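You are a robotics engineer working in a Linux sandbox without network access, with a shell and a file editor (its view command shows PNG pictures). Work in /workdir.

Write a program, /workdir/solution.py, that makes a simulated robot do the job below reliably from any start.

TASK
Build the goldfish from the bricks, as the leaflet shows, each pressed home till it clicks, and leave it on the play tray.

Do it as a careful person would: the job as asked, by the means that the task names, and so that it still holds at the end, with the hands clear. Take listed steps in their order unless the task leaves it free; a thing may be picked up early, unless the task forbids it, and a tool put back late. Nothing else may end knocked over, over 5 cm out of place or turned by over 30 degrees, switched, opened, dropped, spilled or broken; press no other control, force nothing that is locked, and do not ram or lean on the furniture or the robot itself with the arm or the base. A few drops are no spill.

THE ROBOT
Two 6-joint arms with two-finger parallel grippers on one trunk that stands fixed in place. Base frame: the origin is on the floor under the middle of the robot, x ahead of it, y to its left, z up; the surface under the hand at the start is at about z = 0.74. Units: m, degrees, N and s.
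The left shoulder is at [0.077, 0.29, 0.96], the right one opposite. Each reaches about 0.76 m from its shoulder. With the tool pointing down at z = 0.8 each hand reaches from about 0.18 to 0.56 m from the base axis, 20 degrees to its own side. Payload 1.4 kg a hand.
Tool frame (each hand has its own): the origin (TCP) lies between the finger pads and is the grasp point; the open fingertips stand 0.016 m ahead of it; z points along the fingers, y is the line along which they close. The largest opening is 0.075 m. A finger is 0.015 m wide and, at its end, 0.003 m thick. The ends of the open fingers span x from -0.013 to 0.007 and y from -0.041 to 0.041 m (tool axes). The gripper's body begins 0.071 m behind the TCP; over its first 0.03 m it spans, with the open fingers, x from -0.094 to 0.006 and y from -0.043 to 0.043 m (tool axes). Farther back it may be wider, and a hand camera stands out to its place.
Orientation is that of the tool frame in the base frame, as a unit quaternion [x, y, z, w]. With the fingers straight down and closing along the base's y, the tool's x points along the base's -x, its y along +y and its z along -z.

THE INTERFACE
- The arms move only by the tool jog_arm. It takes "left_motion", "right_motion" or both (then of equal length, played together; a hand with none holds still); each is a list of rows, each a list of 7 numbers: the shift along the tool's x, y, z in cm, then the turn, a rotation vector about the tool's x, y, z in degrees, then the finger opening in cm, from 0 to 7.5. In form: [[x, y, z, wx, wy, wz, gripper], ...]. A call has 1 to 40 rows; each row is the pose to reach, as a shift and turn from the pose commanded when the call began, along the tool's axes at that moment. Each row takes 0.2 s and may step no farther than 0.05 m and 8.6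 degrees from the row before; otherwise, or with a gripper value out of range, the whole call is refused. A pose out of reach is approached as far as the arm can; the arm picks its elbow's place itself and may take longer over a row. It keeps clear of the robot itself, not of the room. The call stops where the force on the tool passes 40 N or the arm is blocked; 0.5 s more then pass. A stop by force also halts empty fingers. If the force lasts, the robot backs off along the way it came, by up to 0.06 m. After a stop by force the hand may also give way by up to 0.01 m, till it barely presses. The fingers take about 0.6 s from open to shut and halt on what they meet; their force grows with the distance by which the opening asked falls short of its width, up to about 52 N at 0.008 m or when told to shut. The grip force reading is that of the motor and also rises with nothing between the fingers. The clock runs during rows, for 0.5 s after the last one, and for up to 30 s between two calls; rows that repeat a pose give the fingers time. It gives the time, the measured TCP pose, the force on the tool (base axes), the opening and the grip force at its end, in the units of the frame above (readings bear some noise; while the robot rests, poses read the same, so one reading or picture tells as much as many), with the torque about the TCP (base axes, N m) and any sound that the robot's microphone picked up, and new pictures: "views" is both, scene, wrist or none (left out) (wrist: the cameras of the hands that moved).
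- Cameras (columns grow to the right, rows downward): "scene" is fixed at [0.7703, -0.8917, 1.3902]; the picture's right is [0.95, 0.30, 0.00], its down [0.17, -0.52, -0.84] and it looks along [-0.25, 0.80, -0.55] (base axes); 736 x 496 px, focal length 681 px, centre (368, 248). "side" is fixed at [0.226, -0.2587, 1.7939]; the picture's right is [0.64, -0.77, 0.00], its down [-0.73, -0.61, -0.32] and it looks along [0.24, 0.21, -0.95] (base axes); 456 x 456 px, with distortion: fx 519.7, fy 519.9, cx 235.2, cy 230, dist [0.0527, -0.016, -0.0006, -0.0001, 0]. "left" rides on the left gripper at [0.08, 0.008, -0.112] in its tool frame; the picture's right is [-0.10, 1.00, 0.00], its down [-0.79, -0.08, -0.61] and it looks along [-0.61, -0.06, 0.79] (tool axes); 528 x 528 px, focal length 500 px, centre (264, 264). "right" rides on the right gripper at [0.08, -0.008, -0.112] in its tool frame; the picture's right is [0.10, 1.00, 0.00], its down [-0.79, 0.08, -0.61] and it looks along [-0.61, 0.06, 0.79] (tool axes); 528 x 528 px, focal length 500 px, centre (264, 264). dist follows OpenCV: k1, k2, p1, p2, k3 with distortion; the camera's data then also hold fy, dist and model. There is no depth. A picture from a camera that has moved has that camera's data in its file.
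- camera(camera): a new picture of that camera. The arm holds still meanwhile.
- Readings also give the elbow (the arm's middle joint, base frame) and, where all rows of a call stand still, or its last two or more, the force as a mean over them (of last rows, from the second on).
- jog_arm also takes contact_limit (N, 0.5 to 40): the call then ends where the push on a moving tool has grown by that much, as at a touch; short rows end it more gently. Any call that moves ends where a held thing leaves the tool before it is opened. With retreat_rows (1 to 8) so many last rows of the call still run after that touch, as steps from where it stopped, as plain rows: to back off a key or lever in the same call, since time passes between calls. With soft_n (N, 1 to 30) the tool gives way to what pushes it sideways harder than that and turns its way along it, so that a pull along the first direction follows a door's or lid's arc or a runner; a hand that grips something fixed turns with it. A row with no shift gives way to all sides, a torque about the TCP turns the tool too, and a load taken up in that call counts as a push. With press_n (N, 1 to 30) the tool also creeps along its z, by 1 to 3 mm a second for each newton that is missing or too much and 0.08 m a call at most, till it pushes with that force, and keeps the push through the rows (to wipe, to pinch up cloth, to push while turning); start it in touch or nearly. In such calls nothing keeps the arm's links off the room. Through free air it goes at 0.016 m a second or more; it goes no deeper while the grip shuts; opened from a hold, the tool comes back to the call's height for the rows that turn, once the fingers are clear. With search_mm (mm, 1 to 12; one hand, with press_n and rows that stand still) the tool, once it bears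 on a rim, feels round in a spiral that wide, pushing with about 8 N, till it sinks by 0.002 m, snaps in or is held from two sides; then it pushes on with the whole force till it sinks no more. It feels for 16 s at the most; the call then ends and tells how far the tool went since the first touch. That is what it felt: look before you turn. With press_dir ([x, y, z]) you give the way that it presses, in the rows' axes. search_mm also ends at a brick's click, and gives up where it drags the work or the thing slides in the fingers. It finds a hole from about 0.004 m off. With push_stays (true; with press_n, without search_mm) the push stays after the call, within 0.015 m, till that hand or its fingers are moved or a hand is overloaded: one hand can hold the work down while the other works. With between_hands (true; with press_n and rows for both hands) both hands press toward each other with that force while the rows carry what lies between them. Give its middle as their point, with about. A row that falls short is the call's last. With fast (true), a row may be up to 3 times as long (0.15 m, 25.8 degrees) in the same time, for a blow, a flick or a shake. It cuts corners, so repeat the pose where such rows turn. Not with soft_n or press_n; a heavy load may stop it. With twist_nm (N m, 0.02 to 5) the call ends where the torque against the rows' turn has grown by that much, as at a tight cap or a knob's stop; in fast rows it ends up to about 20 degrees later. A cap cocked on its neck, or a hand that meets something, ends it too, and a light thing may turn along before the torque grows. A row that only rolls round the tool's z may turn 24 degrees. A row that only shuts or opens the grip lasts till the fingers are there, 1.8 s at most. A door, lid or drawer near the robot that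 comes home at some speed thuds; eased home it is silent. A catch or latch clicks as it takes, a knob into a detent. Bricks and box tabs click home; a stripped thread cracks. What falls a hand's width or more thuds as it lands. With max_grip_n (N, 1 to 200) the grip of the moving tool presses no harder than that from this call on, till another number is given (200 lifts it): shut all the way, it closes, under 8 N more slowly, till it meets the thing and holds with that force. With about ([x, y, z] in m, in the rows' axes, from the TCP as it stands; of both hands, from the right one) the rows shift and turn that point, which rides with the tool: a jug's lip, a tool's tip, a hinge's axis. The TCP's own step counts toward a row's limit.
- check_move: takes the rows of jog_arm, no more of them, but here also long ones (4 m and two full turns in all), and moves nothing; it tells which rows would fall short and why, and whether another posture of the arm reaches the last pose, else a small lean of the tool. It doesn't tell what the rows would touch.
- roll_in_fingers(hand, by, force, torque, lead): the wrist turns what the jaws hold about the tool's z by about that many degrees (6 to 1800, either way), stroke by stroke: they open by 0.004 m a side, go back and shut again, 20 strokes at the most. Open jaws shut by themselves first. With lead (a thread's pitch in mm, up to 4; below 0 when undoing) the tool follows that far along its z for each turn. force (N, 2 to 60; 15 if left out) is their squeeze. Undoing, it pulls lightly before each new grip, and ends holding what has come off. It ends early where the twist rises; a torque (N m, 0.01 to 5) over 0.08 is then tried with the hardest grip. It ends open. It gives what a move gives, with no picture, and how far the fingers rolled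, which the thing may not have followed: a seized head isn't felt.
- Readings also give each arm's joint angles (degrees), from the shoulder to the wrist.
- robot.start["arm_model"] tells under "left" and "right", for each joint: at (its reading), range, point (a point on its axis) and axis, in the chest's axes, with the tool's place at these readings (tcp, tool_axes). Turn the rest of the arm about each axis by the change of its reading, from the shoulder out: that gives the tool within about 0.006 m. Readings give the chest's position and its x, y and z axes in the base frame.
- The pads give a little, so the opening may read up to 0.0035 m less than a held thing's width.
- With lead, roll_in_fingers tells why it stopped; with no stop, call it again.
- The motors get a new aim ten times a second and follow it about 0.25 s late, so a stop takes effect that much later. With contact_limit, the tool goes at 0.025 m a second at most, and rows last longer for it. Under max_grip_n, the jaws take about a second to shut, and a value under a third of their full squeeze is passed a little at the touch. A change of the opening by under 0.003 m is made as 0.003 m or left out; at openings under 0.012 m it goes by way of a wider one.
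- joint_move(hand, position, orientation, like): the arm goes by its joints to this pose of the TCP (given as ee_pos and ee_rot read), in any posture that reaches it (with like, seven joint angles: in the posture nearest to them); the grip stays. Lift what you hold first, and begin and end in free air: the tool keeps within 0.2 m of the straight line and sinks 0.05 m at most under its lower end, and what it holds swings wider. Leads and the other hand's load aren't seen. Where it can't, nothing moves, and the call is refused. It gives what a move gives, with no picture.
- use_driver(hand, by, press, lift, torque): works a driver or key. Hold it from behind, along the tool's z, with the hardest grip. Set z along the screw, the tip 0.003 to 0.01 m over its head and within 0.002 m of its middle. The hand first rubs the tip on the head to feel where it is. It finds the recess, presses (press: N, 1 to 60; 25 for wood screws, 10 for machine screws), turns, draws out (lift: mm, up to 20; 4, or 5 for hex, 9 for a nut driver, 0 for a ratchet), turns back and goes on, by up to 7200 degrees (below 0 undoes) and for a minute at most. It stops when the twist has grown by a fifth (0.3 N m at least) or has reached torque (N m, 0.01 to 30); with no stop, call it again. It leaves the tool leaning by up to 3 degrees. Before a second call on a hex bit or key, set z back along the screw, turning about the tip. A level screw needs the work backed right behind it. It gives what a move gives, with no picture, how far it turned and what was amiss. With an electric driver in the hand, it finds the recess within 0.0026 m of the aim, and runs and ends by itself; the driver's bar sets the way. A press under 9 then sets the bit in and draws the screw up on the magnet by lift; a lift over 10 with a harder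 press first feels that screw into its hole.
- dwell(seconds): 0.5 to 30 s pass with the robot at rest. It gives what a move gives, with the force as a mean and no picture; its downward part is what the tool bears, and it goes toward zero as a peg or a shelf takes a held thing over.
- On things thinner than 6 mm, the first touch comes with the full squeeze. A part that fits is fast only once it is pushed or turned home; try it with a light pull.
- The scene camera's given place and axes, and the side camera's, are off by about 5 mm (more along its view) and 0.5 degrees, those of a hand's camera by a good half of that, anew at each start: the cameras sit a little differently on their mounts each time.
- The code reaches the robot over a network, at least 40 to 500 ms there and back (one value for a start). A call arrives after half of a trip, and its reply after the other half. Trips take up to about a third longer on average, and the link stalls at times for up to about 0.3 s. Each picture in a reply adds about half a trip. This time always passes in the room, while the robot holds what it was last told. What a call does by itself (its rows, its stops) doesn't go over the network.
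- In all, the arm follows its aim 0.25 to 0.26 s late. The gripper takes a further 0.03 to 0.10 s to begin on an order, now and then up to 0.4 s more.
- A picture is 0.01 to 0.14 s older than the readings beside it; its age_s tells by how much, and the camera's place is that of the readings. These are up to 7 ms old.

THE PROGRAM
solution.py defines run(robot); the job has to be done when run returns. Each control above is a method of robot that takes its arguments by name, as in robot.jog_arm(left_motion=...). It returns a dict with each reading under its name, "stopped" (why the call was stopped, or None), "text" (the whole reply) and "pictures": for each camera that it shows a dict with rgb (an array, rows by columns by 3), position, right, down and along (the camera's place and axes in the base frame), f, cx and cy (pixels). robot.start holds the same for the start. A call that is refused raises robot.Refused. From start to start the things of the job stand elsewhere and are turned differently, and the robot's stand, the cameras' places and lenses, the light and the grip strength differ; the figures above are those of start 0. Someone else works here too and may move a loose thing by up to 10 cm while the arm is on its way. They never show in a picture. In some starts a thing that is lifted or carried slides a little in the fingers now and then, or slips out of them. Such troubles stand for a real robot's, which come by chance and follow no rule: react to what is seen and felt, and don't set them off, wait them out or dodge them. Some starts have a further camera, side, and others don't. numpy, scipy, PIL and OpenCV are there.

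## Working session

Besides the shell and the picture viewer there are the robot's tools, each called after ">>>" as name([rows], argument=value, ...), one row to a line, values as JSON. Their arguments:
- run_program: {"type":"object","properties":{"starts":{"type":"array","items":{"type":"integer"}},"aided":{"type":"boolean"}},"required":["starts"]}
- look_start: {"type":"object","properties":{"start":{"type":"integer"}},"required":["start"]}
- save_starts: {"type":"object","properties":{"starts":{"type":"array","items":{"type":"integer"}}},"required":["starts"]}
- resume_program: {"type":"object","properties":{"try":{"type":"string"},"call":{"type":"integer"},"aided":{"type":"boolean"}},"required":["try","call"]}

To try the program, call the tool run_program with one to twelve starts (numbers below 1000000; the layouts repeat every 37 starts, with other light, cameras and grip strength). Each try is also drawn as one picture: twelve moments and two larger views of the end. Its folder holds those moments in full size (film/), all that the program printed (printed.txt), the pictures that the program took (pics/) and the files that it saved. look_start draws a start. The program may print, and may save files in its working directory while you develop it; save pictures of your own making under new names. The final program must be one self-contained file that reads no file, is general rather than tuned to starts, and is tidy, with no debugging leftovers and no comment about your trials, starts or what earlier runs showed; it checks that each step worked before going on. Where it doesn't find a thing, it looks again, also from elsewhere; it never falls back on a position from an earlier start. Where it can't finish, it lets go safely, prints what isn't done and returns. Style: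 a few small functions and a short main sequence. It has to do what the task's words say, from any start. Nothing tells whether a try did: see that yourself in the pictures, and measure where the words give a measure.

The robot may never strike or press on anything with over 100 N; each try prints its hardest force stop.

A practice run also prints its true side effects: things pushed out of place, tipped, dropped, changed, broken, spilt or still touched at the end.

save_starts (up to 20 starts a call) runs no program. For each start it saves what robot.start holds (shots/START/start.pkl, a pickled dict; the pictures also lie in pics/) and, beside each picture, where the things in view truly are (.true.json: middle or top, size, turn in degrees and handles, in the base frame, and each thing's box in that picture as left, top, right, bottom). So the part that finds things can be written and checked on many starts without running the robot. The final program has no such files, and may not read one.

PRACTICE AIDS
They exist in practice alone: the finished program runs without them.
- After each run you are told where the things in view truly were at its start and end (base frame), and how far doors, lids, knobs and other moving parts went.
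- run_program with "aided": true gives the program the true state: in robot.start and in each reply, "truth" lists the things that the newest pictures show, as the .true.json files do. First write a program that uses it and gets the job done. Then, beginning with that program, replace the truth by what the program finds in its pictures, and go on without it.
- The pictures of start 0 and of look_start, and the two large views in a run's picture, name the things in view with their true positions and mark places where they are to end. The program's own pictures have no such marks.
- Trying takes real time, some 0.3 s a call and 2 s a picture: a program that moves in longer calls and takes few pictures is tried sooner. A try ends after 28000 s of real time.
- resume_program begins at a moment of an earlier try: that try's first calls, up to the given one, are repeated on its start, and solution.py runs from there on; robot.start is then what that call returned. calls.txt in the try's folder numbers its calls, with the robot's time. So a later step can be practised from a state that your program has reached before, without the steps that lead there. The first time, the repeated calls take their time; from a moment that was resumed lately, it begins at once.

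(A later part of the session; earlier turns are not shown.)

```bash
cd /workdir && cat build.sh && wc -l src/* && cat src/a_geom.py src/c_arm.py
```

```text
#!/bin/sh
# usage: build.sh [extra dev files]   -> solution.py ; dev/solution.py is the plain build for offline tests
cd /workdir; cat src/a_geom.py src/b_vision.py src/b2_find.py src/c_arm.py $(ls src/[d-z]*.py 2>/dev/null) > dev/solution.py; cat dev/solution.py "$@" > solution.py
  203 src/a_geom.py
  215 src/b2_find.py
  174 src/b_vision.py
  227 src/c_arm.py
  278 src/d_plan.py
   65 src/e_scene.py
  191 src/f_job.py
  187 src/g_handle.py
  237 src/h_seat.py
  108 src/z_main.py
 1885 total
"""Builds the brick goldfish on the blue base plate with two soft arms and their hand cameras."""
from contextlib import suppress
from functools import cache
from itertools import permutations, product

import cv2
import numpy as np
from numpy.linalg import inv, norm
from scipy.spatial.transform import Rotation

# ---------------------------------------------------------------- frames

UP = np.array([0.0, 0.0, 1.0])


def frame(rot=np.eye(3), pos=(0, 0, 0)):
    pose = np.eye(4)
    pose[:3, :3], pose[:3, 3] = rot, pos
    return pose


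def turn(axes, degrees):
    return Rotation.from_euler(axes, degrees, degrees=True).as_matrix()


def flat(x, y, z, yaw=0.0):
    return frame(turn('z', yaw), (x, y, z))


def twist(step):
    return frame(Rotation.from_rotvec(step[3:]).as_matrix(), step[:3])


def untwist(pose):
    return np.r_[pose[:3, 3], Rotation.from_matrix(pose[:3, :3]).as_rotvec()]


def apply(pose, points):
    return points @ pose[:3, :3].T + pose[:3, 3]


def raised(pose, height):
    return flat(0, 0, height) @ pose


def yaw_of(pose):
    return np.degrees(np.arctan2(pose[1, 0], pose[0, 0]))


def lean_of(pose):
    return np.degrees(np.arccos(np.clip(pose[2, 2], -1, 1)))


def unit(vector):
    return vector / norm(vector)


def wrap(angle, period=360.0):
    return (angle + period / 2) % period - period / 2


def segment(a, b, step=0.002):
    """Points on a straight edge, each with the edge's direction."""
    a, b = np.array(a, float), np.array(b, float)
    count = max(int(norm(b - a) / step), 1)
    along = (np.arange(count)[:, None] + 0.5) / count
    return np.hstack([a + along * (b - a), np.tile((b - a) / norm(b - a), (count, 1))])


def circle(x, y, z, radius, count):
    a = (np.arange(count) + 0.5) * 2 * np.pi / count
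    return np.stack([x + radius * np.cos(a), y + radius * np.sin(a), z + 0 * a,
                     -np.sin(a), np.cos(a), 0 * a], 1)


# ---------------------------------------------------------------- bricks

PITCH, PLATE, SEAM, FACETED = 0.016, 0.0064, 0.00025, 0.983
STUD_HEIGHT, STUD_RADIUS, STUD_BORE = 0.004, 0.00468, 0.00288
TRAY_TOP, TRAY_HALF = 0.744, np.array([0.317, 0.137])


class Shape:
    """A kind of brick. Origin: the middle of its underside; a slope runs down toward +x."""

    def __init__(self, colour, length, width, plates, form='box'):
        self.colour, self.length, self.width, self.form = colour, length, width, form
        self.name = f"{colour} {width}x{length} " + {'box': '', 'round': 'round ', 'slope': 'sloped '}[form] \
            + ('plate' if plates == 1 else 'brick')
        a, b, h = length * PITCH / 2 - SEAM, width * PITCH / 2 - SEAM, plates * PLATE
        a, b = (FACETED * a, FACETED * b) if form == 'round' else (a, b)
        self.height, self.extent = h, np.array([a, b, (h + STUD_HEIGHT) / 2])
        self.middle = self.extent * UP
        self.period = 360 if form == 'slope' else 180 if length > width else 90 if length > 1 else 30
        self.studs = np.array([((i - (length - 1) / 2) * PITCH, (j - (width - 1) / 2) * PITCH)
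                               for i in range(1 if form == 'slope' else length) for j in range(width)])
        self.cylinders = np.array([(x, y, STUD_RADIUS, h, h + STUD_HEIGHT) for x, y in self.studs]
                                  + [(0, 0, a, 0, h)] * (form == 'round'))
        edges, planes = [], []
        if form == 'round':
            edges += [circle(0, 0, z, a, 24 * length) for z in (0, h)]
            self.corners = np.vstack(edges)[::3, :3]
        else:
            front = [(a, PLATE), (PITCH - SEAM - a, h)] if form == 'slope' else [(a, h)]
            profile = [(-a, 0), (a, 0), *front, (-a, h)]
            planes += [(0, 1, 0, b), (0, -1, 0, b)]
            for (x0, z0), (x1, z1) in zip(profile, profile[1:] + profile[:1]):
                edges += [segment((x0, y, z0), (x1, y, z1)) for y in (-b, b)]
                edges.append(segment((x0, -b, z0), (x0, b, z0)))
                normal = np.array([z1 - z0, 0, x0 - x1]) / np.hypot(z1 - z0, x0 - x1)
                planes.append((*normal, normal @ (x0, 0, z0)))
            self.corners = np.array([(x, y, z) for x, z in profile for y in (-b, b)])
        for x, y in self.studs:
            edges += [circle(x, y, h + STUD_HEIGHT, STUD_RADIUS, 16), circle(x, y, h, STUD_RADIUS, 16),
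                      circle(x, y, h + STUD_HEIGHT, STUD_BORE, 16)]
        self.edges, self.planes = np.vstack(edges), np.array(planes)

    def outline(self, eye):
        """The fixed edges, and the flanks of the round parts as they show from `eye`."""
        x, y, radius, low, high = self.cylinders.T
        bearing = np.arctan2(eye[1] - y, eye[0] - x)
        spread = np.arccos(np.minimum(radius / np.hypot(eye[0] - x, eye[1] - y), 1))
        edges = [self.edges]
        for a in (bearing - spread, bearing + spread):
            for share in (np.arange(8) + 0.5) / 8:
                keep = (high - low > 0.005) | (int(share * 8) % 4 == 2)
                edges.append(np.stack([x + radius * np.cos(a), y + radius * np.sin(a),
                                       low + share * (high - low), 0 * a, 0 * a, 1 + 0 * a], 1)[keep])
        return np.vstack(edges)

    def hides(self, points, eye, grow):
        """Which of the points this brick, grown by `grow`, covers as seen from `eye`."""
        ray, (x, y, radius, low, high) = eye - points + 1e-9, self.cylinders.T
        dx, dy = points[:, :1] - x, points[:, 1:2] - y
        a, b = ray[:, :1] ** 2 + ray[:, 1:2] ** 2, dx * ray[:, :1] + dy * ray[:, 1:2]
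        root = np.sqrt(np.maximum(b * b - a * (dx * dx + dy * dy - (radius + grow) ** 2), 0))
        below, above = (low - grow - points[:, 2:]) / ray[:, 2:], (high + grow - points[:, 2:]) / ray[:, 2:]
        enter = np.maximum((-b - root) / a, np.minimum(below, above)).clip(0)
        leave = np.minimum((-b + root) / a, np.maximum(below, above)).clip(None, 1)
        hidden = (enter < leave).any(1)
        if len(self.planes):
            rate = ray @ self.planes[:, :3].T
            cross = (self.planes[:, 3] + grow - points @ self.planes[:, :3].T) / rate
            hidden |= np.where(rate < 0, cross, 0).max(1).clip(0) < np.where(rate > 0, cross, 1).min(1).clip(None, 1)
        return hidden

    def touches(self, points, grow):
        """Whether any of the points lies in this brick, grown by `grow`."""
        points = points[(np.abs(points - self.middle) < self.extent + grow).all(1)]
        if not len(points):
            return False
        x, y, radius, low, high = self.cylinders.T
        inside = (np.hypot(points[:, :1] - x, points[:, 1:2] - y) < radius + grow) \
            & (points[:, 2:] > low - grow) & (points[:, 2:] < high + grow)
        return inside.any() or (len(self.planes) > 0
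                                and (points @ self.planes[:, :3].T < self.planes[:, 3] + grow).all(1).any())


def squared(pose):
    """The pose without its lean, if that is slight."""
    return flat(*pose[:3, 3], yaw_of(pose)) if lean_of(pose) < 5 else pose


def on_table(pose):
    return flat(*pose[:2, 3], TRAY_TOP, yaw_of(pose))


def spins(shape, pose):
    """All poses in which the brick looks the same."""
    return np.array([pose @ flat(0, 0, 0, yaw) for yaw in range(0, 360, shape.period)])


BASE = Shape('blue', 10, 6, 1)
ORANGE_SLOPE = Shape('orange', 2, 2, 3, 'slope')
EYE = Shape('black', 1, 1, 3, 'round')


def seat(column, level, yaw=0.0, row=3.0):
    """A place on the base plate: the brick's middle in studs from the corner, its underside in plates."""
    return flat((column - 5) * PITCH, (row - 3) * PITCH, (level + 1) * PLATE, yaw)


LEAFLET = [
    (Shape('green', 2, 2, 3, 'round'), seat(2, 0)),
    (Shape('light blue', 3, 2, 3), seat(5.5, 0)),
    (Shape('green', 2, 2, 1, 'round'), seat(2, 3)),
    (Shape('white', 4, 2, 1), seat(5, 3)),
    (Shape('orange', 4, 2, 3), seat(3, 4)),
    (Shape('orange', 3, 2, 3), seat(6.5, 4)),
    (Shape('yellow', 4, 2, 1), seat(5, 7, 90)),
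    (Shape('orange', 4, 2, 1), seat(2, 7)),
    (Shape('orange', 3, 2, 1), seat(7.5, 7)),
    (ORANGE_SLOPE, seat(3, 8, 180)),
    (Shape('orange', 2, 2, 3), seat(5, 8)),
    (Shape('red', 2, 2, 3, 'slope'), seat(1, 8)),
    (Shape('white', 2, 1, 3), seat(6.5, 8, 90)),
    (EYE, seat(7.5, 8, row=2.5)),
    (EYE, seat(7.5, 8, row=3.5)),
    (Shape('red', 3, 2, 3, 'slope'), seat(4.5, 11, 180)),
    (ORANGE_SLOPE, seat(7, 11)),
]




# ---------------------------------------------------------------- the arms

HANDS = ('left', 'right')
ROOT = {'left': np.array([0.06, 0.3, 0.96]), 'right': np.array([0.06, -0.3, 0.96])}
UPPER_ARM, FOREARM, WRIST, HAND = 0.264, 0.2522, 0.0741, 0.1662
FINGER_SET, SHOULDER_SET, ELBOW_SET, FINGERTIP = 0.044, 0.02, np.radians(13.76), 0.016
# Joints, in degrees: bearing, shoulder, elbow, wrist pitch, wrist side, roll.
LOWEST, HIGHEST = np.array([-140, -60, 20, -87, -87, -117]), np.array([140, 117, 170, 87, 87, 117])
RESERVE = np.array([10, 10, 17, 6, 15, 12])
STIFFNESS = np.array([80, 75, 75, 10, 10, 10])
LAG = np.array([0.28, 0.65, 0.5, 0.45, 0.6, 0.35])
RUN_UP = np.array([0, 2.2, 0, 2.0, 2.4, 2.0])
WIDEST = 0.075


class Trouble(Exception):
    """A step didn't work out."""


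class Stopped(Trouble):
    """The robot ended a move by itself."""


def forward(hand, joints):
    bearing, shoulder, elbow, pitch, side, roll = np.radians(joints)
    out = np.array([np.cos(bearing), np.sin(bearing), 0])

    def link(angle):
        return np.sin(angle) * out + np.cos(angle) * UP

    total = shoulder + elbow + pitch
    z = np.cos(side) * link(total) + np.sin(side) * np.array([-out[1], out[0], 0])
    x = np.cos(roll) * link(total + np.pi / 2) + np.sin(roll) * np.cross(z, link(total + np.pi / 2))
    wrist = ROOT[hand] + SHOULDER_SET * out + UPPER_ARM * link(shoulder) \
        + FOREARM * link(shoulder + elbow - ELBOW_SET) + WRIST * link(total)
    return frame(np.stack([x, np.cross(z, x), z], 1), wrist + HAND * z + FINGER_SET * x)


def inverse(hand, poses):
    """Joints for one or many tool poses; beyond reach, those of the stretched arm."""
    x, z = poses[..., :3, 0], poses[..., :3, 2]
    wrist = poses[..., :3, 3] - FINGER_SET * x - HAND * z - ROOT[hand]
    bearing = np.arctan2(wrist[..., 1], wrist[..., 0])
    c, s = np.cos(bearing), np.sin(bearing)
    (x_out, x_side, x_up), (z_out, z_side, z_up), (out, _, up) = (
        (v[..., 0] * c + v[..., 1] * s, v[..., 1] * c - v[..., 0] * s, v[..., 2]) for v in (x, z, wrist))
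    total, side = np.arctan2(z_out, z_up) % (2 * np.pi), np.arcsin(np.clip(z_side, -1, 1))
    out, up = out - SHOULDER_SET - WRIST * np.sin(total), up - WRIST * np.cos(total)
    length = np.clip(np.hypot(out, up), 0.05, UPPER_ARM + FOREARM - 0.0012)
    elbow = np.arccos((length ** 2 - UPPER_ARM ** 2 - FOREARM ** 2) / (2 * UPPER_ARM * FOREARM)) + ELBOW_SET
    shoulder = np.arctan2(out, up) - np.arccos((UPPER_ARM ** 2 + length ** 2 - FOREARM ** 2) / (2 * UPPER_ARM * length))
    roll = np.arctan2(x_side / np.cos(side), x_out * np.cos(total) - x_up * np.sin(total))
    return np.degrees(np.stack([bearing, shoulder, elbow, total - shoulder - elbow, side, roll], -1))


def leeway(hand, poses):
    """How far the joints keep from their limits, as a share of what they should keep in reserve."""
    joints = inverse(hand, poses)
    return (np.minimum(joints - LOWEST, HIGHEST - joints) / RESERVE).min(-1)


def jacobian(hand, joints, point):
    """How a point that rides with the tool shifts, and how the tool turns, for each radian of each joint."""
    here, columns = inv(forward(hand, joints)), []
    for step in np.eye(6) * 0.01:
        change = forward(hand, joints + step) @ here
        columns.append(np.r_[apply(change, point) - point, untwist(change)[3:]] / np.radians(0.01))
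    return np.array(columns).T


def pointing(yaw, tilt):
    """Fingers down, the camera looking toward `yaw`, then tilted so that they point that way too."""
    return turn('ZY', [yaw, -tilt]) @ np.diag([-1.0, 1.0, -1.0])


def between(hand, start, end, stride):
    """Even steps in the joints, none of which shifts the tool by much more than `stride`."""
    step = untwist(inv(forward(hand, start)) @ forward(hand, end))
    count = int(max(norm(step[:3]), norm(step[3:]) / 3, np.abs(end - start).max() / 200) / stride) + 1
    return [start + (end - start) * k / count for k in range(1, count + 1)]


class Arm:
    """One arm. Its poses are the readings, put right by what its camera has shown against the base plate."""

    def __init__(self, robot, hand):
        self.robot, self.hand, self.reply = robot, hand, robot.start
        self.error, self.offset, self.mount = np.eye(3), np.zeros(3), np.eye(4)
        self.command, self.adrift, self.lags = self.joints(), False, np.array([LAG, LAG])
        self.opening, self.load, self.clicks = WIDEST, None, 0

    def value(self, name):
        return self.reply[f'{self.hand}_{name}']

    def width(self):
        return self.value('grip_width')

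    def reading(self):
        return frame(Rotation.from_quat(self.value('ee_rot')).as_matrix(), self.value('ee_pos'))

    def joints(self):
        return inverse(self.hand, self.reading())

    def swing(self, poses):
        x, y = poses[..., :2, 3].reshape(-1, 2).mean(0) - ROOT[self.hand][:2]
        return np.array([(x, -y, 0), (y, x, 0), (0, 0, np.hypot(x, y))]) / np.hypot(x, y)

    def tool(self, joints=None):
        pose = frame(pos=self.offset) @ (self.reading() if joints is None else forward(self.hand, joints))
        return frame(self.swing(pose) @ self.error @ self.swing(pose).T @ pose[:3, :3], pose[:3, 3])

    def as_read(self, poses):
        """What the readings would be with the tool at one or many poses."""
        read, swing = poses.copy(), self.swing(poses)
        read[..., :3, :3] = swing @ self.error.T @ swing.T @ poses[..., :3, :3]
        read[..., :3, 3] -= self.offset
        return read

    def joints_for(self, pose):
        return inverse(self.hand, self.as_read(pose)).clip(LOWEST, HIGHEST)

    def level(self, pose, yaw=None):
        """Learns from the base plate, which lies flat on the tray but was seen at `pose`; returns where it is then."""
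        seen, swing = inv(self.tool()) @ pose, self.swing(self.tool())
        fix = turn('z', yaw_of(pose) if yaw is None else yaw) @ pose[:3, :3].T
        self.error = swing.T @ fix @ swing @ self.error
        self.offset[2] += TRAY_TOP - (self.tool() @ seen)[2, 3]
        return self.tool() @ seen

    def carried(self):
        return [(self.load.shape, self.tool() @ self.load.pose)] if self.load else []

    def view(self):
        picture = (self.reply.get('pictures') or {}).get(self.hand) \
            or self.robot.camera(camera=self.hand)['pictures'][self.hand]
        view = View(picture, self.tool() @ self.mount)
        view.cover_hand(self.mount, self.width())
        return view

    def reset(self):
        """In free air: makes the commanded pose, from which all rows count, a known one."""
        self.command, self.adrift = self.joints().clip(LOWEST + 1, HIGHEST - 1), False
        pose = forward(self.hand, self.command)
        self.reply = self.robot.joint_move(hand=self.hand, position=pose[:3, 3].tolist(),
                                           orientation=Rotation.from_matrix(pose[:3, :3]).as_quat().tolist())

    def play(self, path, opening=None, look=False):
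        """Commands the joint positions one after another, in as many rows and calls as they need."""
        self.opening = self.opening if opening is None else float(np.clip(opening, 0, WIDEST))
        path = np.clip([self.command, *path], LOWEST, HIGHEST)
        path = [joints for start, end in zip(path, path[1:]) for joints in between(self.hand, start, end, 0.04)]
        while path:
            batch, path, back = path[:40], path[40:], inv(forward(self.hand, self.command))
            steps = [untwist(back @ forward(self.hand, joints)) for joints in batch]
            rows = [np.r_[step[:3] * 100, np.degrees(step[3:]), self.opening * 100].tolist() for step in steps]
            options = {'views': 'wrist'} if look and not path else {}
            self.reply = self.robot.jog_arm(**{f'{self.hand}_motion': rows}, **options)
            self.command = batch[-1]
            heard = ' '.join(line for line in self.reply['text'].splitlines() if line.startswith('heard'))
            self.clicks += heard.count('click') - heard.count('pop')
            if self.reply['stopped'] or 'out of reach' in self.reply['text']:
                self.command, self.adrift = self.joints(), True
                raise Stopped(f"the {self.hand} arm was stopped: {self.reply['stopped'] or 'out of reach'}")

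    def glide(self, path, opening=None, look=False, stride=0.032):
        """Moves through the joint positions, leading each joint by as much as its friction holds it back."""
        at, lead, rows, commands = self.joints(), np.zeros(6), [], []
        for start, end in zip([at, *path], path):
            steps = [start, *between(self.hand, start, end, stride)]
            rows += [*steps[1:-1], 0.35 * steps[-2] + 0.65 * end, end]
        for joints in rows + rows[-1:]:
            moving = np.abs(joints - at) > 0.15
            lead, at = np.where(moving, LAG * np.sign(joints - at), lead), np.where(moving, joints, at)
            commands.append(joints + lead)
        self.play(commands, opening, look)

    def move(self, *poses, opening=None, look=False):
        self.glide([self.joints_for(pose) for pose in poses], opening, look, stride=0.014)

    def grip(self, opening):
        """Works the fingers once the arm bears on nothing; returns how wide they stand then."""
        if np.abs(self.command - self.joints()).max() > 2:
            self.relax()
        with suppress(Stopped):
            self.play([self.joints()] * 4, opening)
        return self.width()

    def axes(self):
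        """As rows: outward in the plane of the arm, across that plane, and up."""
        return turn('z', self.joints()[0]).T

    def rates(self, point):
        """How a point shifts (m) and the tool turns (degrees) in these axes, for each degree of each joint."""
        shift, spin = np.split(jacobian(self.hand, self.joints(), point - self.offset), 2)
        return np.vstack([np.radians(self.axes() @ shift), self.axes() @ spin])

    def nudge(self, turns, sides):
        """Turns joints by less than they stick: each backs off to the given side and comes in with a run-up."""
        sides, goal, which = sides * (turns != 0), self.joints() + turns, (np.int8(sides > 0), range(6))
        self.play([goal + sides * (share * RUN_UP - self.lags[which]) for share in (1, 0.7, 0.3, 0, 0)], look=True)
        short = np.clip(sides * (self.joints() - goal), -0.3, 0.3)
        self.lags[which] = np.clip(self.lags[which] + 0.3 * short, 0.4 * LAG, 1.6 * LAG)

    def bear(self, point, shift, force):
        """Shifts a point within the plane of the arm and then pushes there; both are given as (outward, up)."""
        rates, turns = self.rates(point), np.zeros(6)
        turns[1:4] = np.linalg.solve(rates[[0, 2, 4], 1:4], [*shift, 0])
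        there = self.joints() + turns
        push = np.degrees(np.degrees(force @ rates[[0, 2]]) / STIFFNESS)
        if shift[1]:
            there += LAG * np.clip(turns / 0.3, -1, 1)
            path = [*np.linspace(self.command, there, 4)[1:], there + push / 2]
        else:
            path = np.linspace(self.command, there + push, 5)[1:-1]
        self.play([*path, there + push, there + push], look=True)

    def press(self, pose, point, force):
        """Holds the tool to a pose while it pushes straight down at a point."""
        goal = self.joints_for(pose) - np.degrees(np.degrees(force * self.rates(point)[2]) / STIFFNESS)
        with suppress(Stopped):
            self.play([*np.linspace(self.command, goal, 5)[1:], goal], look=True)

    def relax(self):
        with suppress(Stopped):
            self.play(np.linspace(self.command, self.joints(), 3)[1:])
```

```bash
cd /workdir && cat src/d_plan.py src/f_job.py
```

```text
# ---------------------------------------------------------------- planning grips

TILTS = (-12, -5, 2, 9, 16, 23, 30, 36, 42)
STEEPEST_FIT, LONGEST_LEVER = 25, 0.009
CAMERA = np.array([0.08, 0, -0.112, 1])
TAIL_ROOT = -0.058  # Along the base plate. Beyond it the tail overhangs, and a hard push would prise it off.


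@cache
def hand_points(shut, wide, grow):
    """Points on the gripper's body, its camera and its fingers as they open from `shut` to `wide`."""
    points = []
    for z in np.r_[16:-14:-3, -14:-60:-7] / 1000:
        flare = np.interp(-z, [-0.016, 0.056], [-0.0066, -0.067])
        thick = np.interp(-z, [-0.016, 0.0114, 0.03, 0.056], [0.0026, 0.0075, 0.0147, 0.03])
        points += [(x, side * y, z) for x in np.linspace(flare - grow, 0.006 + grow, 5)
                   for y in np.linspace(shut / 2 - 0.001, wide / 2 + thick + grow, 3) for side in (1, -1)]
    body = np.mgrid[-0.1:0.014:7j, -0.06:0.06:7j, -0.1:-0.058:2j]
    camera = np.mgrid[0.066:0.112:4j, -0.028:0.028:4j, -0.144:-0.1:4j]
    wrist = np.mgrid[-0.12:0.03:2j, -0.075:0.075:2j, -0.18:0:1j]
    return np.vstack([points, *(grid.reshape(3, -1).T for grid in (body, camera, wrist))])


def clear_of(parts, points, grow=0.0):
    return not any(shape.touches(apply(inv(pose), points), grow) for shape, pose in parts)


def hidden_share(things, shape, pose, cameras):
    """For each camera position, how much of a brick the things hide."""
    spots = apply(pose, shape.middle + shape.extent * list(product((-0.7, 0.7), (-0.7, 0.7), [0.3])))
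    return np.mean([np.any([other.hides(apply(inv(place), cameras), apply(inv(place), spot), 0.002)
                            for other, place in things], axis=0) for spot in spots], axis=0)


def blindness(scene, brick, pose, tools):
    """For each tool pose, the cost of not seeing all of the brick from there."""
    cameras = (tools @ CAMERA)[..., :3].reshape(-1, 3)
    return 12 * hidden_share(scene.things(brick), brick.shape, pose, cameras).reshape(tools.shape[:-2]) ** 2


class Grip:
    """A way to hold something: the tool's pose in the thing's axes, and how awkward that is."""

    def __init__(self, yaw, tilt, tip, width, cost, play=0.007, above=0.0):
        self.yaw, self.tilt, self.width, self.wide = yaw, tilt, width, min(width + 2 * play, WIDEST)
        self.tip = np.array(tip) + 0.006 * abs(np.sin(np.radians(tilt))) * UP
        self.pose = frame(pointing(yaw, tilt), self.tip) @ flat(0, 0, -FINGERTIP)
        self.approach, self.by_stud, self.midway = raised(self.pose, above), above < 0, not above and tip[2] > PLATE
        self.cost = cost + min((tilt - 6) ** 2 / 400, abs(tilt - 6) / 10)

    def wear(self, options):
        """Makes this grip and those like it dearer, so that a fresh try tends to go another way."""
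        for grip in [self] + [option for option in options if option.yaw == self.yaw]:
            grip.cost += 0.35


@cache
def grips(shape):
    """The ways to take an upright brick by its sides; an eye may be taken by its stud, too."""
    found = []
    for yaw in range(0, 360, 30 if shape.form == 'round' else 90):
        length, width = 2 * shape.extent[:2][::-1 if yaw % 180 else 1]
        by_lip = shape.form == 'slope' and yaw % 180
        heights = {0.0012: 0} if shape.height == PLATE or by_lip else {0.007: 0, 0.011: 0.3}
        shifts = (0, -0.008, 0.008) if length > 0.04 else (0, -0.002, 0.002) if length < 0.02 else (0,)
        for tilt, height, shift in product(TILTS, heights, shifts):
            tip = turn('z', yaw) @ (shift, 0, height)
            found.append(Grip(yaw, tilt, tip, width, heights[height] + 0.4 * (width > 0.04) + 2 * bool(by_lip)))
        if shape is EYE:
            found += [Grip(yaw, tilt, (0, 0, shape.height + 0.0002), 2 * STUD_RADIUS, 1.5 + abs(tilt) / 10, 0.009, -0.0035)
                      for tilt in TILTS if abs(tilt) < 20]
    return found


@cache
def odd_grips(shape):
    """The ways to take a brick by its sides from any direction, at need only by one end."""
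    found = []
    for yaw, tilt in product(range(0, 360, 15 if shape.form == 'round' else 90), range(-172, 180, 8)):
        length, width = 2 * shape.extent[:2][::-1 if yaw % 180 else 1]
        height = PLATE if shape.form == 'slope' and yaw % 180 else shape.height
        way = pointing(yaw, tilt)[:, 2]
        inside = min(length / norm(way[:2]), height / abs(way[2])) / 2
        tips = [((0.012 - inside) * way, 0), ((0.006 - inside) * way, 1.5)] \
            + [((0.005 - length / 2) * unit(way * (1, 1, 0)), 3)] * (shape.form != 'round')
        found += [Grip(yaw, tilt, tip + (height / 2 - 0.006 * norm(way[:2])) * UP, width, cost, 0.005)
                  for tip, cost in tips]
    return found


class Step:
    """One brick of the leaflet: the studs that take it, the ways off its neighbours and the grips that fit there."""

    def __init__(self, shape, place, earlier):
        self.shape, self.place, self.balks = shape, place, 0
        self.near = [(other, inv(place) @ pose) for other, pose in alone(BASE) + earlier]
        studs = np.vstack([apply(pose, np.insert(other.studs, 2, other.height, 1)) for other, pose in self.near])
        self.studs = studs[(np.abs(studs) < (*shape.extent[:2], 0.001)).all(1)]
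        overhang = max(TAIL_ROOT - apply(place, self.studs.mean(0))[0], 0)
        self.centre = self.studs.mean(0) + overhang * place[0, :3]
        top = (*self.centre[:2].clip(shape.studs.min(0), shape.studs.max(0)), shape.height + STUD_HEIGHT + 0.001)
        self.pressing_spots = apply(place, np.array([top] + [(shape.extent[0], 0, PLATE + 0.009)] * bool(overhang)))
        flanks = shape.edges[:, :3] * (1, 1, 0) + PLATE / 2 * UP
        ways = np.array([(1, 0, 0), (-1, 0, 0), (0, 1, 0), (0, -1, 0)])
        level = [(other, pose) for other, pose in self.near if abs(pose[2, 3]) < 0.001]
        self.ways = ways[[not clear_of(level, flanks - 0.002 * way) for way in ways]]
        self.grips = [grip for grip in grips(shape) if grip.tilt < STEEPEST_FIT
                      and self.lever(grip) < LONGEST_LEVER and self.allows(grip, 0.001)]
        self.tools = np.array([grip.pose for grip in self.grips])
        self.drawbacks = np.array([60 * self.lever(grip) + self.tightness(grip) for grip in self.grips])

    def costs(self):
        return self.drawbacks + [grip.cost for grip in self.grips]

    def lever(self, grip):
        return norm((grip.tip - self.centre)[:2])

    def tightness(self, grip):
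        return sum(cost for margin, cost in ((0.002, 2), (0.003, 0.7)) if grip.midway and not self.allows(grip, margin))

    def allows(self, grip, margin):
        """A grip midway up a brick needs its margin downward as well."""
        return self.suits(raised(grip.pose, -margin * grip.midway), grip.width, margin)

    def suits(self, tool, width, margin=0.0):
        """Whether the hand, at this pose in the brick's axes, keeps off what is built already."""
        return clear_of(self.near, apply(tool, hand_points(width, width + 0.004, margin)))


def strain(arm, tools):
    """How awkward it is for an arm to work at each tool pose and a little above it; infinite if it can't."""
    tools = arm.as_read(tools)
    spare = np.minimum(leeway(arm.hand, tools), leeway(arm.hand, raised(tools, 0.025)) + 0.3)
    return np.interp(spare, [0.45, 1, 1.6], [7, 1, 0], left=np.inf)


def cheapest(costs):
    """The indices of the finite costs, the lowest first."""
    order = np.argsort(costs, axis=None)[:np.isfinite(costs).sum()]
    return zip(*np.unravel_index(order, np.shape(costs)))


def seat_costs(arm, step, base):
    """By grip, the cost of fitting a brick. Into a corner it has to be drawn along the plane of the arm."""
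    seat = base @ step.place
    slants = step.ways @ seat[:3, :3].T @ arm.swing(seat)[:, 0]
    crosswise = min(slants.max(initial=0), -slants.min(initial=0))
    askew = inverse(arm.hand, seat @ step.tools)[:, 4]
    return strain(arm, seat @ step.tools) + step.costs() + 15 * crosswise + (askew / 20) ** 2


def direct_costs(scene, step, pose):
    """By arm, spin and grip: the cost of taking a brick from `pose` to its seat without changing the grip."""
    sources = spins(step.shape, pose)[:, None] @ step.tools
    seats = np.array([seat_costs(arm, step, scene.base) for arm in scene.arms])
    seats[seats > seats.min() + max(3.5, 2.5 * step.balks)] = np.inf
    fussy = 6 * np.array([grip.by_stud for grip in step.grips])  # These close best across the plane of the arm.
    return np.array([strain(arm, sources) + seat + fussy * np.abs(sources[..., :3, 1] @ arm.swing(pose)[:, 0])
                     for arm, seat in zip(scene.arms, seats)])


def direct_route(scene, step, brick, pose):
    """Arm, grip and source pose for fitting the brick in one go if it lay at `pose`, or None."""
    blind = blindness(scene, brick, pose, spins(step.shape, pose)[:, None] @ step.tools)
    for hand, spin, number in cheapest(direct_costs(scene, step, pose) + np.where(blind < 5, blind, np.inf)):
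        grip, source = step.grips[number], spins(step.shape, pose)[spin]
        if scene.room_for(grip, source, brick) and scene.room_for(grip, scene.base @ step.place, brick, model=False):
            return scene.arms[hand], grip, source
    return None


def ferry_route(scene, brick, options, target):
    """Arm, grip and source pose for moving a loose brick to the target, or None."""
    tools, costs = np.array([grip.pose for grip in options]), np.array([grip.cost for grip in options])
    sources = spins(brick.shape, brick.pose)
    costs = costs + blindness(scene, brick, brick.pose, sources[:, None] @ tools)
    costs = [strain(arm, sources[:, None] @ tools) + strain(arm, target @ tools) + costs for arm in scene.arms]
    for hand, spin, number in cheapest(np.array(costs)):
        if scene.room_for(options[number], sources[spin], brick) and scene.room_for(options[number], target, brick):
            return scene.arms[hand], options[number], sources[spin]
    return None


def detour(scene, step, brick):
    """A route to a free spot from which the brick can be fitted in one go, and the pose for it there, if any."""
    stops, cramped = scene.free_places(brick, yaw_of(scene.base) + np.arange(0, brick.shape.period, 30))
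    options = [grip for grip in grips(brick.shape) if norm(grip.tip[:2]) < 0.001 and not grip.by_stud]
    tools, costs = np.array([grip.pose for grip in options]), np.array([grip.cost for grip in options])
    sources = spins(brick.shape, brick.pose)[:, None] @ tools
    blind = blindness(scene, brick, brick.pose, sources)
    fetch = [(strain(arm, sources) + blind).min(0) + costs for arm in scene.arms]
    totals = [min((cost + strain(arm, stop @ tools)).min() for arm, cost in zip(scene.arms, fetch))
              + direct_costs(scene, step, stop).min() + norm((stop - brick.pose)[:2, 3]) for stop in stops]
    for number, in cheapest(totals + cramped):
        route = ferry_route(scene, brick, options, stops[number])
        if route and direct_route(scene, step, brick, stops[number]):
            return route, stops[number]
    return None, None


def rescue_route(scene, brick):
    """Arm, grip and source pose for picking up a brick that lies awkwardly, from near its top if possible, or None."""
    options = odd_grips(brick.shape)
    tools, costs = brick.pose @ np.array([grip.pose for grip in options]), np.array([grip.cost for grip in options])
    steep = tools[:, 2, 2] < -np.cos(np.radians(max(TILTS) + 3))
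    costs += np.where(steep, blindness(scene, brick, brick.pose, tools), np.inf)
    for hand, number in cheapest(np.array([strain(arm, tools) + costs for arm in scene.arms])):
        if scene.room_for(options[number], brick.pose, brick):
            return scene.arms[hand], options[number], brick.pose
    return None


def parking_place(scene, arm):
    """A free pose on the tray at which the arm can set its brick down, as upright as its grip allows."""
    load, tool, here = arm.load, inv(arm.load.pose), arm.tool()[:3, 3]
    tilt = np.degrees(np.arctan2(-tool[2, 0], -tool[2, 2]))
    lean = frame(tool[:3, :3] @ turn('y', tilt - np.clip(tilt, -36, max(TILTS))) @ tool[:3, :3].T)
    lean = flat(*-apply(lean, load.shape.middle)[:2], -apply(lean, load.shape.edges[:, :3])[:, 2].min()) @ lean
    stops, cramped = scene.free_places(load, range(0, 360, 15))
    far = 4 * norm(stops[:, :3, 3] - here, axis=1) + 12 * norm(stops[:, :3, 3] - ROOT[arm.hand], axis=1)
    stops = stops @ lean
    for number, in cheapest(strain(arm, stops @ tool) + far + cramped):
        points = apply(stops[number] @ tool, hand_points(arm.width(), arm.width() + 0.014, 0.002))
        if scene.clear(points + 0.004 * UP):
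            return stops[number]
    raise Trouble(f"there is no room to set the {load.shape.name} down")


def tamping_route(scene, spot):
    """Arm and grip for pressing with the fingertips on a spot of the model, or None if it is covered."""
    options = [Grip(yaw, tilt, spot, 0.0, 0, 0.0023, 0.005) for yaw in range(0, 360, 30) for tilt in TILTS[1:6]]
    tools, costs = np.array([grip.pose for grip in options]), np.array([grip.cost for grip in options])
    for hand, number in cheapest(np.array([strain(arm, scene.base @ tools) + costs
                                           + 3 * norm((arm.tool() - scene.base)[:3, 3]) for arm in scene.arms])):
        if scene.room_for(options[number], scene.base):
            return scene.arms[hand], options[number]
    return None


@cache
def plate_grips():
    """The ways to take the base plate by a short run of its studs."""
    found = []
    for yaw, tilt, (x, y) in product(range(0, 360, 90), TILTS[1:7], BASE.studs):
        if (np.abs((x, y)) + np.abs(turn('z', yaw)[:2, 1]) * PITCH < BASE.extent[:2]).all():
            tip = np.array([x, y, PLATE + 0.0004]) + turn('z', yaw) @ (0.004 * np.clip(tilt / 20, -1, 1), 0, 0)
            found.append(Grip(yaw, tilt, tip, 2 * (PITCH + STUD_RADIUS), 15 * np.hypot(x, y) + abs(tilt) / 15, 0.002))
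    return found


def plate_route(scene, target):
    """Arm and grip for sliding the base plate to the target, or None."""
    tools, costs = np.array([grip.pose for grip in plate_grips()]), np.array([grip.cost for grip in plate_grips()])
    bricks = [(shape, pose) for shape, pose in scene.things() if shape is not BASE]
    for hand, number in cheapest(np.array([strain(arm, scene.base @ tools) + strain(arm, target @ tools) + costs
                                           for arm in scene.arms])):
        grip = plate_grips()[number]
        if clear_of(bricks, apply(scene.base @ grip.pose, hand_points(grip.width, grip.wide, 0.004))) \
                and scene.room_for(grip, target, model=False):
            return scene.arms[hand], grip
    return None


def workload(scene, steps):
    """A function that tells how much work the steps would be with the base plate at a given pose."""
    lying = [[brick.pose for brick in scene.loose if brick.shape is step.shape] for step in steps]
    fetch = [[np.min([strain(arm, spins(step.shape, pose)[:, None] @ step.tools).min(0) for pose in poses]
                     + [np.full(len(step.grips), 2.5)], axis=0) + step.costs() for step, poses in zip(steps, lying)]
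             for arm in scene.arms]
    tools = np.vstack([step.place @ step.tools for step in steps])
    firsts = np.cumsum([0] + [len(step.grips) for step in steps[:-1]])

    def work(base):
        costs = np.minimum(*(np.hstack(cost) + strain(arm, base @ tools) for arm, cost in zip(scene.arms, fetch)))
        return np.minimum.reduceat(costs, firsts).clip(None, 40).sum()
    return work


# ---------------------------------------------------------------- moving about and looking around

SURE = 0.42


class Job:
    """The robot's two arms, of which one works at a time, and what they know of the table."""

    def __init__(self, robot):
        self.robot, self.arms = robot, [Arm(robot, hand) for hand in HANDS]
        self.steps = [Step(*part, LEAFLET[:number]) for number, part in enumerate(LEAFLET)]
        self.scene, self.arm, self.chance = None, self.arms[0], np.random.default_rng(0)
        self.ready, self.excused, self.spot = False, 0, np.zeros(3)

    def done(self):
        return self.steps[:len(self.scene.built) - 1 if self.scene else 0]

    def left_to_do(self):
        return self.steps[len(self.done()):]

    def wanted(self):
        return [step.shape for step in self.left_to_do()]

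    def unclicked(self):
        """How many of the bricks that are built in weren't heard to click, or have popped loose since."""
        return len(self.done()) - sum(arm.clicks for arm in self.arms)

    def next_step(self):
        """The leaflet leaves the order of the eyes free, so the one that is easier to fit last goes last."""
        number, earlier = len(self.done()), self.scene.built[1:]
        if self.wanted()[:2] == [EYE, EYE]:
            pairs = [(Step(*a, earlier), Step(*b, earlier + [a])) for a, b in permutations(LEAFLET[number:number + 2])]
            self.steps[number:number + 2] = min(pairs, key=lambda pair: min(
                seat_costs(arm, pair[1], self.scene.base).min() for arm in self.arms))
        return self.steps[number]

    def use(self, arm):
        if arm is not self.arm:
            travel(self.scene, self.arm, resting(self.arm.hand), look=False)
        self.arm = arm
        return arm

    def overview(self):
        return View(self.robot.camera(camera='scene')['pictures']['scene'])


def resting(hand, aside=50):
    bearing = aside if hand == 'left' else -aside
    return frame(pointing(bearing, 0), ROOT[hand] + turn('z', bearing) @ (0.23, 0, 0))


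def travel(scene, arm, goal, opening=None, look=True):
    """Takes the hand up, across and down to the goal, no higher than what stands in the way demands."""
    if arm.adrift:
        arm.reset()
    start, points = arm.tool(), hand_points(0.0, WIDEST, 0.0)
    if arm.load:
        points = np.vstack([points, apply(arm.load.pose, arm.load.shape.edges[::3, :3])])
    for level in np.arange(min(start[2, 3], goal[2, 3]), 1.0, 0.012).tolist() + [1.0]:
        way = [arm.joints_for(raised(pose, max(level - pose[2, 3], 0))) for pose in (start, goal)]
        if all(scene.clear(apply(arm.tool(joints), points), grow=0.011) for joints in between(arm.hand, *way, 0.014)):
            break
    path = [joints for joints, pose in zip(way, (start, goal)) if level > pose[2, 3] + 0.002]
    arm.glide(path + [arm.joints_for(goal)], opening, look)
    short = untwist(inv(forward(arm.hand, arm.command)) @ arm.reading())
    if norm(short[:3]) > 0.025 or norm(short[3:]) > 0.1:
        arm.adrift = True
        raise Trouble(f"the {arm.hand} arm didn't get where it was sent")


@cache
def lookouts(hand):
    """Tool poses well above the bricks from which the hand's camera sees the table."""
    grid = product(range(-60, 61, 12), (0.16, 0.22, 0.28, 0.34, 0.4, 0.46), (-0.065, -0.015), range(-60, 61, 30),
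                   (-15, 0, 15, 30))
    poses = np.array([frame(pointing(bearing + aside, tilt), ROOT[hand] + turn('z', bearing) @ (out, 0, height))
                      for bearing, out, height, aside, tilt in grid])
    return poses[(leeway(hand, poses) > 0.8) & (inverse(hand, poses)[:, 1] > -10)]


def overlook(job, points, weights, arms):
    """The view from a lookout, seldom the same, that shows much of the weighted points; also how well it shows each."""
    options = []
    for arm in arms:
        poses = lookouts(arm.hand)
        blank, into = View(job.robot.start['pictures'][arm.hand]), inv(poses @ arm.mount)
        blank.cover_hand(arm.mount, arm.width() if arm.load else WIDEST)
        local = points @ into[:, :3, :3].transpose(0, 2, 1) + into[:, None, :3, 3]
        window = cv2.distanceTransform(blank.free, cv2.DIST_L2, 3)
        margin = sample(window, blank.pixels(local)) * local[..., 2] / blank.focal
        shown = np.interp(margin, [0.006, 0.028], [0, 1]) * np.interp(norm(local, axis=2), [0.34, 0.56], [1, 0])
        worth = shown @ weights * job.chance.uniform(0.85, 1, len(poses)) * (1 if arm is job.arm else 0.7)
        best = next(number for number in np.argsort(-worth)
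                    if job.scene.clear(apply(raised(poses[number], -0.03), hand_points(0.0, WIDEST, 0.0))))
        options.append((worth[best], arm, poses[best], shown[best]))
    _, arm, pose, shown = max(options, key=lambda option: option[0])
    travel(job.scene, job.use(arm), pose, None if arm.load else WIDEST)
    return arm.view(), shown


def locate_model(job, arm):
    """Finds the base plate with this arm's camera, helped by the fixed one, and levels the arm on it."""
    scene = job.scene
    for _ in range(5):
        studs = apply(scene.base, np.insert(BASE.studs, 2, PLATE, 1))
        view, _ = overlook(job, studs, np.ones(len(studs)), [arm])
        pose, merit = find_model(view, scene.tray, scene.built, scene.base, arm.carried())
        if merit > SURE and lean_of(pose) < 10:
            unmoved = not job.ready and abs(yaw_of(inv(scene.base) @ pose)) < 7
            scene.base = arm.level(pose, yaw_of(scene.base) if unmoved else None)
            return scene.base
        view = job.overview()
        pose, merit = find_model(view, scene.tray, scene.built, scene.base)
        scene.base = view.grounded(pose) if merit > 0.25 else scene.base
    raise Trouble("the base plate isn't to be seen")


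def missing(job, least):
    """The shapes of which too few loose bricks are known with at least this score."""
    sure = [brick.shape for brick in job.scene.loose if brick.score > least]
    return [shape for shape in dict.fromkeys(job.wanted()) if sure.count(shape) < job.wanted().count(shape)]


def note_bricks(job, view):
    """Adds the loose bricks that a picture shows upright on the table to what is known."""
    scene, masks = job.scene, colour_masks(view, job.scene.tray)
    for shape, place in scene.built[1:]:
        masks[shape.colour] &= 1 - silhouette(view, apply(scene.base @ place, shape.edges[:, :3]), 10)
    seen = [Brick(brick.shape, on_table(brick.pose), brick.score) for colour, mask in masks.items()
            for brick in detect(view, mask, [shape for shape in dict.fromkeys(job.wanted()) if shape.colour == colour])]
    scene.merge([brick for brick in seen if clear_of([(BASE, scene.base)], brick.pose[None, :3, 3], 0.004)], job.wanted())


def note_strays(job, view):
    """Looks in a picture for missing bricks that may have fallen over or onto something."""
    scene, masks = job.scene, colour_masks(view, job.scene.tray)
    base, merit = fit_model(view, masks, scene.built, scene.base)
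    things = [(shape, (base if merit > SURE else scene.base) @ place) for shape, place in scene.built] \
        + [(brick.shape, fit(view, alone(brick.shape), brick.pose, HELD, reach=20)[0])
           for brick in scene.loose if brick.score > 0.7]
    scene.merge([brick for shape in missing(job, 0.7) for brick in detect_stray(view, masks[shape.colour], shape, things)],
                job.wanted())


def survey(job, near=()):
    """Looks over the tray and around it until all bricks are found; for strays, first near the given points."""
    grid = np.mgrid[-0.42:0.42:29j, -0.27:0.12:14j, 0:1].reshape(3, -1).T
    points, weights = apply(job.scene.tray, grid), np.where((np.abs(grid[:, :2]) < TRAY_HALF).all(1), 1, 0.04)
    if near:
        weights = np.sqrt(weights) * sum(np.exp(-norm((points - spot)[:, :2], axis=1) / 0.05) for spot in near)
    for count in range(14):
        view, shown = overlook(job, points, weights, job.arms)
        weights *= 1 - 0.85 * shown
        note_bricks(job, view)
        if near and missing(job, 0.7):
            note_strays(job, view)
        if not missing(job, 0.7 - 0.012 * count):
            return


def find_work(job):
    """The tray and the base plate as the fixed camera shows them; if it doesn't, the arms turn out of its way."""
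    view = View(job.robot.start['pictures']['scene'])
    for aside, least in ((50, 1), (100, 1), (25, 0.9), (75, 0.8), (50, 0.7)):
        tray, clear = find_tray(view)
        base, merit = find_model(view, tray, alone(BASE), tray)
        if min(clear / 0.48, merit / 0.28) > least:
            return tray, view.grounded(base)
        for arm in job.arms:
            arm.glide([arm.joints_for(resting(arm.hand, aside))])
        view = job.overview()
    raise Trouble("the tray with the base plate isn't to be seen")


def prepare(job):
    """Finds the cameras' places on the hands, the tray and the base plate, and makes both arms agree on that."""
    for arm in job.arms:
        first = calibrate(View(job.robot.start['pictures'][arm.hand]), Arm(job.robot, arm.hand).reading(), WIDEST)
        arm.reset()
        arm.glide([arm.joints_for(resting(arm.hand))], WIDEST, look=True)
        second = calibrate(View(arm.reply['pictures'][arm.hand]), arm.reading(), arm.width())
        arm.mount = max(first, second, key=merit_of)[0]
    scene = job.scene = Scene(job.arms, *find_work(job))
    fixed, left, right = [scene.base[:3, 3]] + [locate_model(job, arm)[:3, 3] for arm in job.arms]
    apart, shift = ((gap if norm(gap) < 0.04 else 0 * gap) for gap in (right - left, left - fixed))
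    job.arms[0].offset += apart / 2
    job.arms[1].offset -= apart / 2
    scene.base, scene.tray = frame(pos=-apart / 2) @ scene.base, frame(pos=shift + apart / 2) @ scene.tray
    job.ready = True
```

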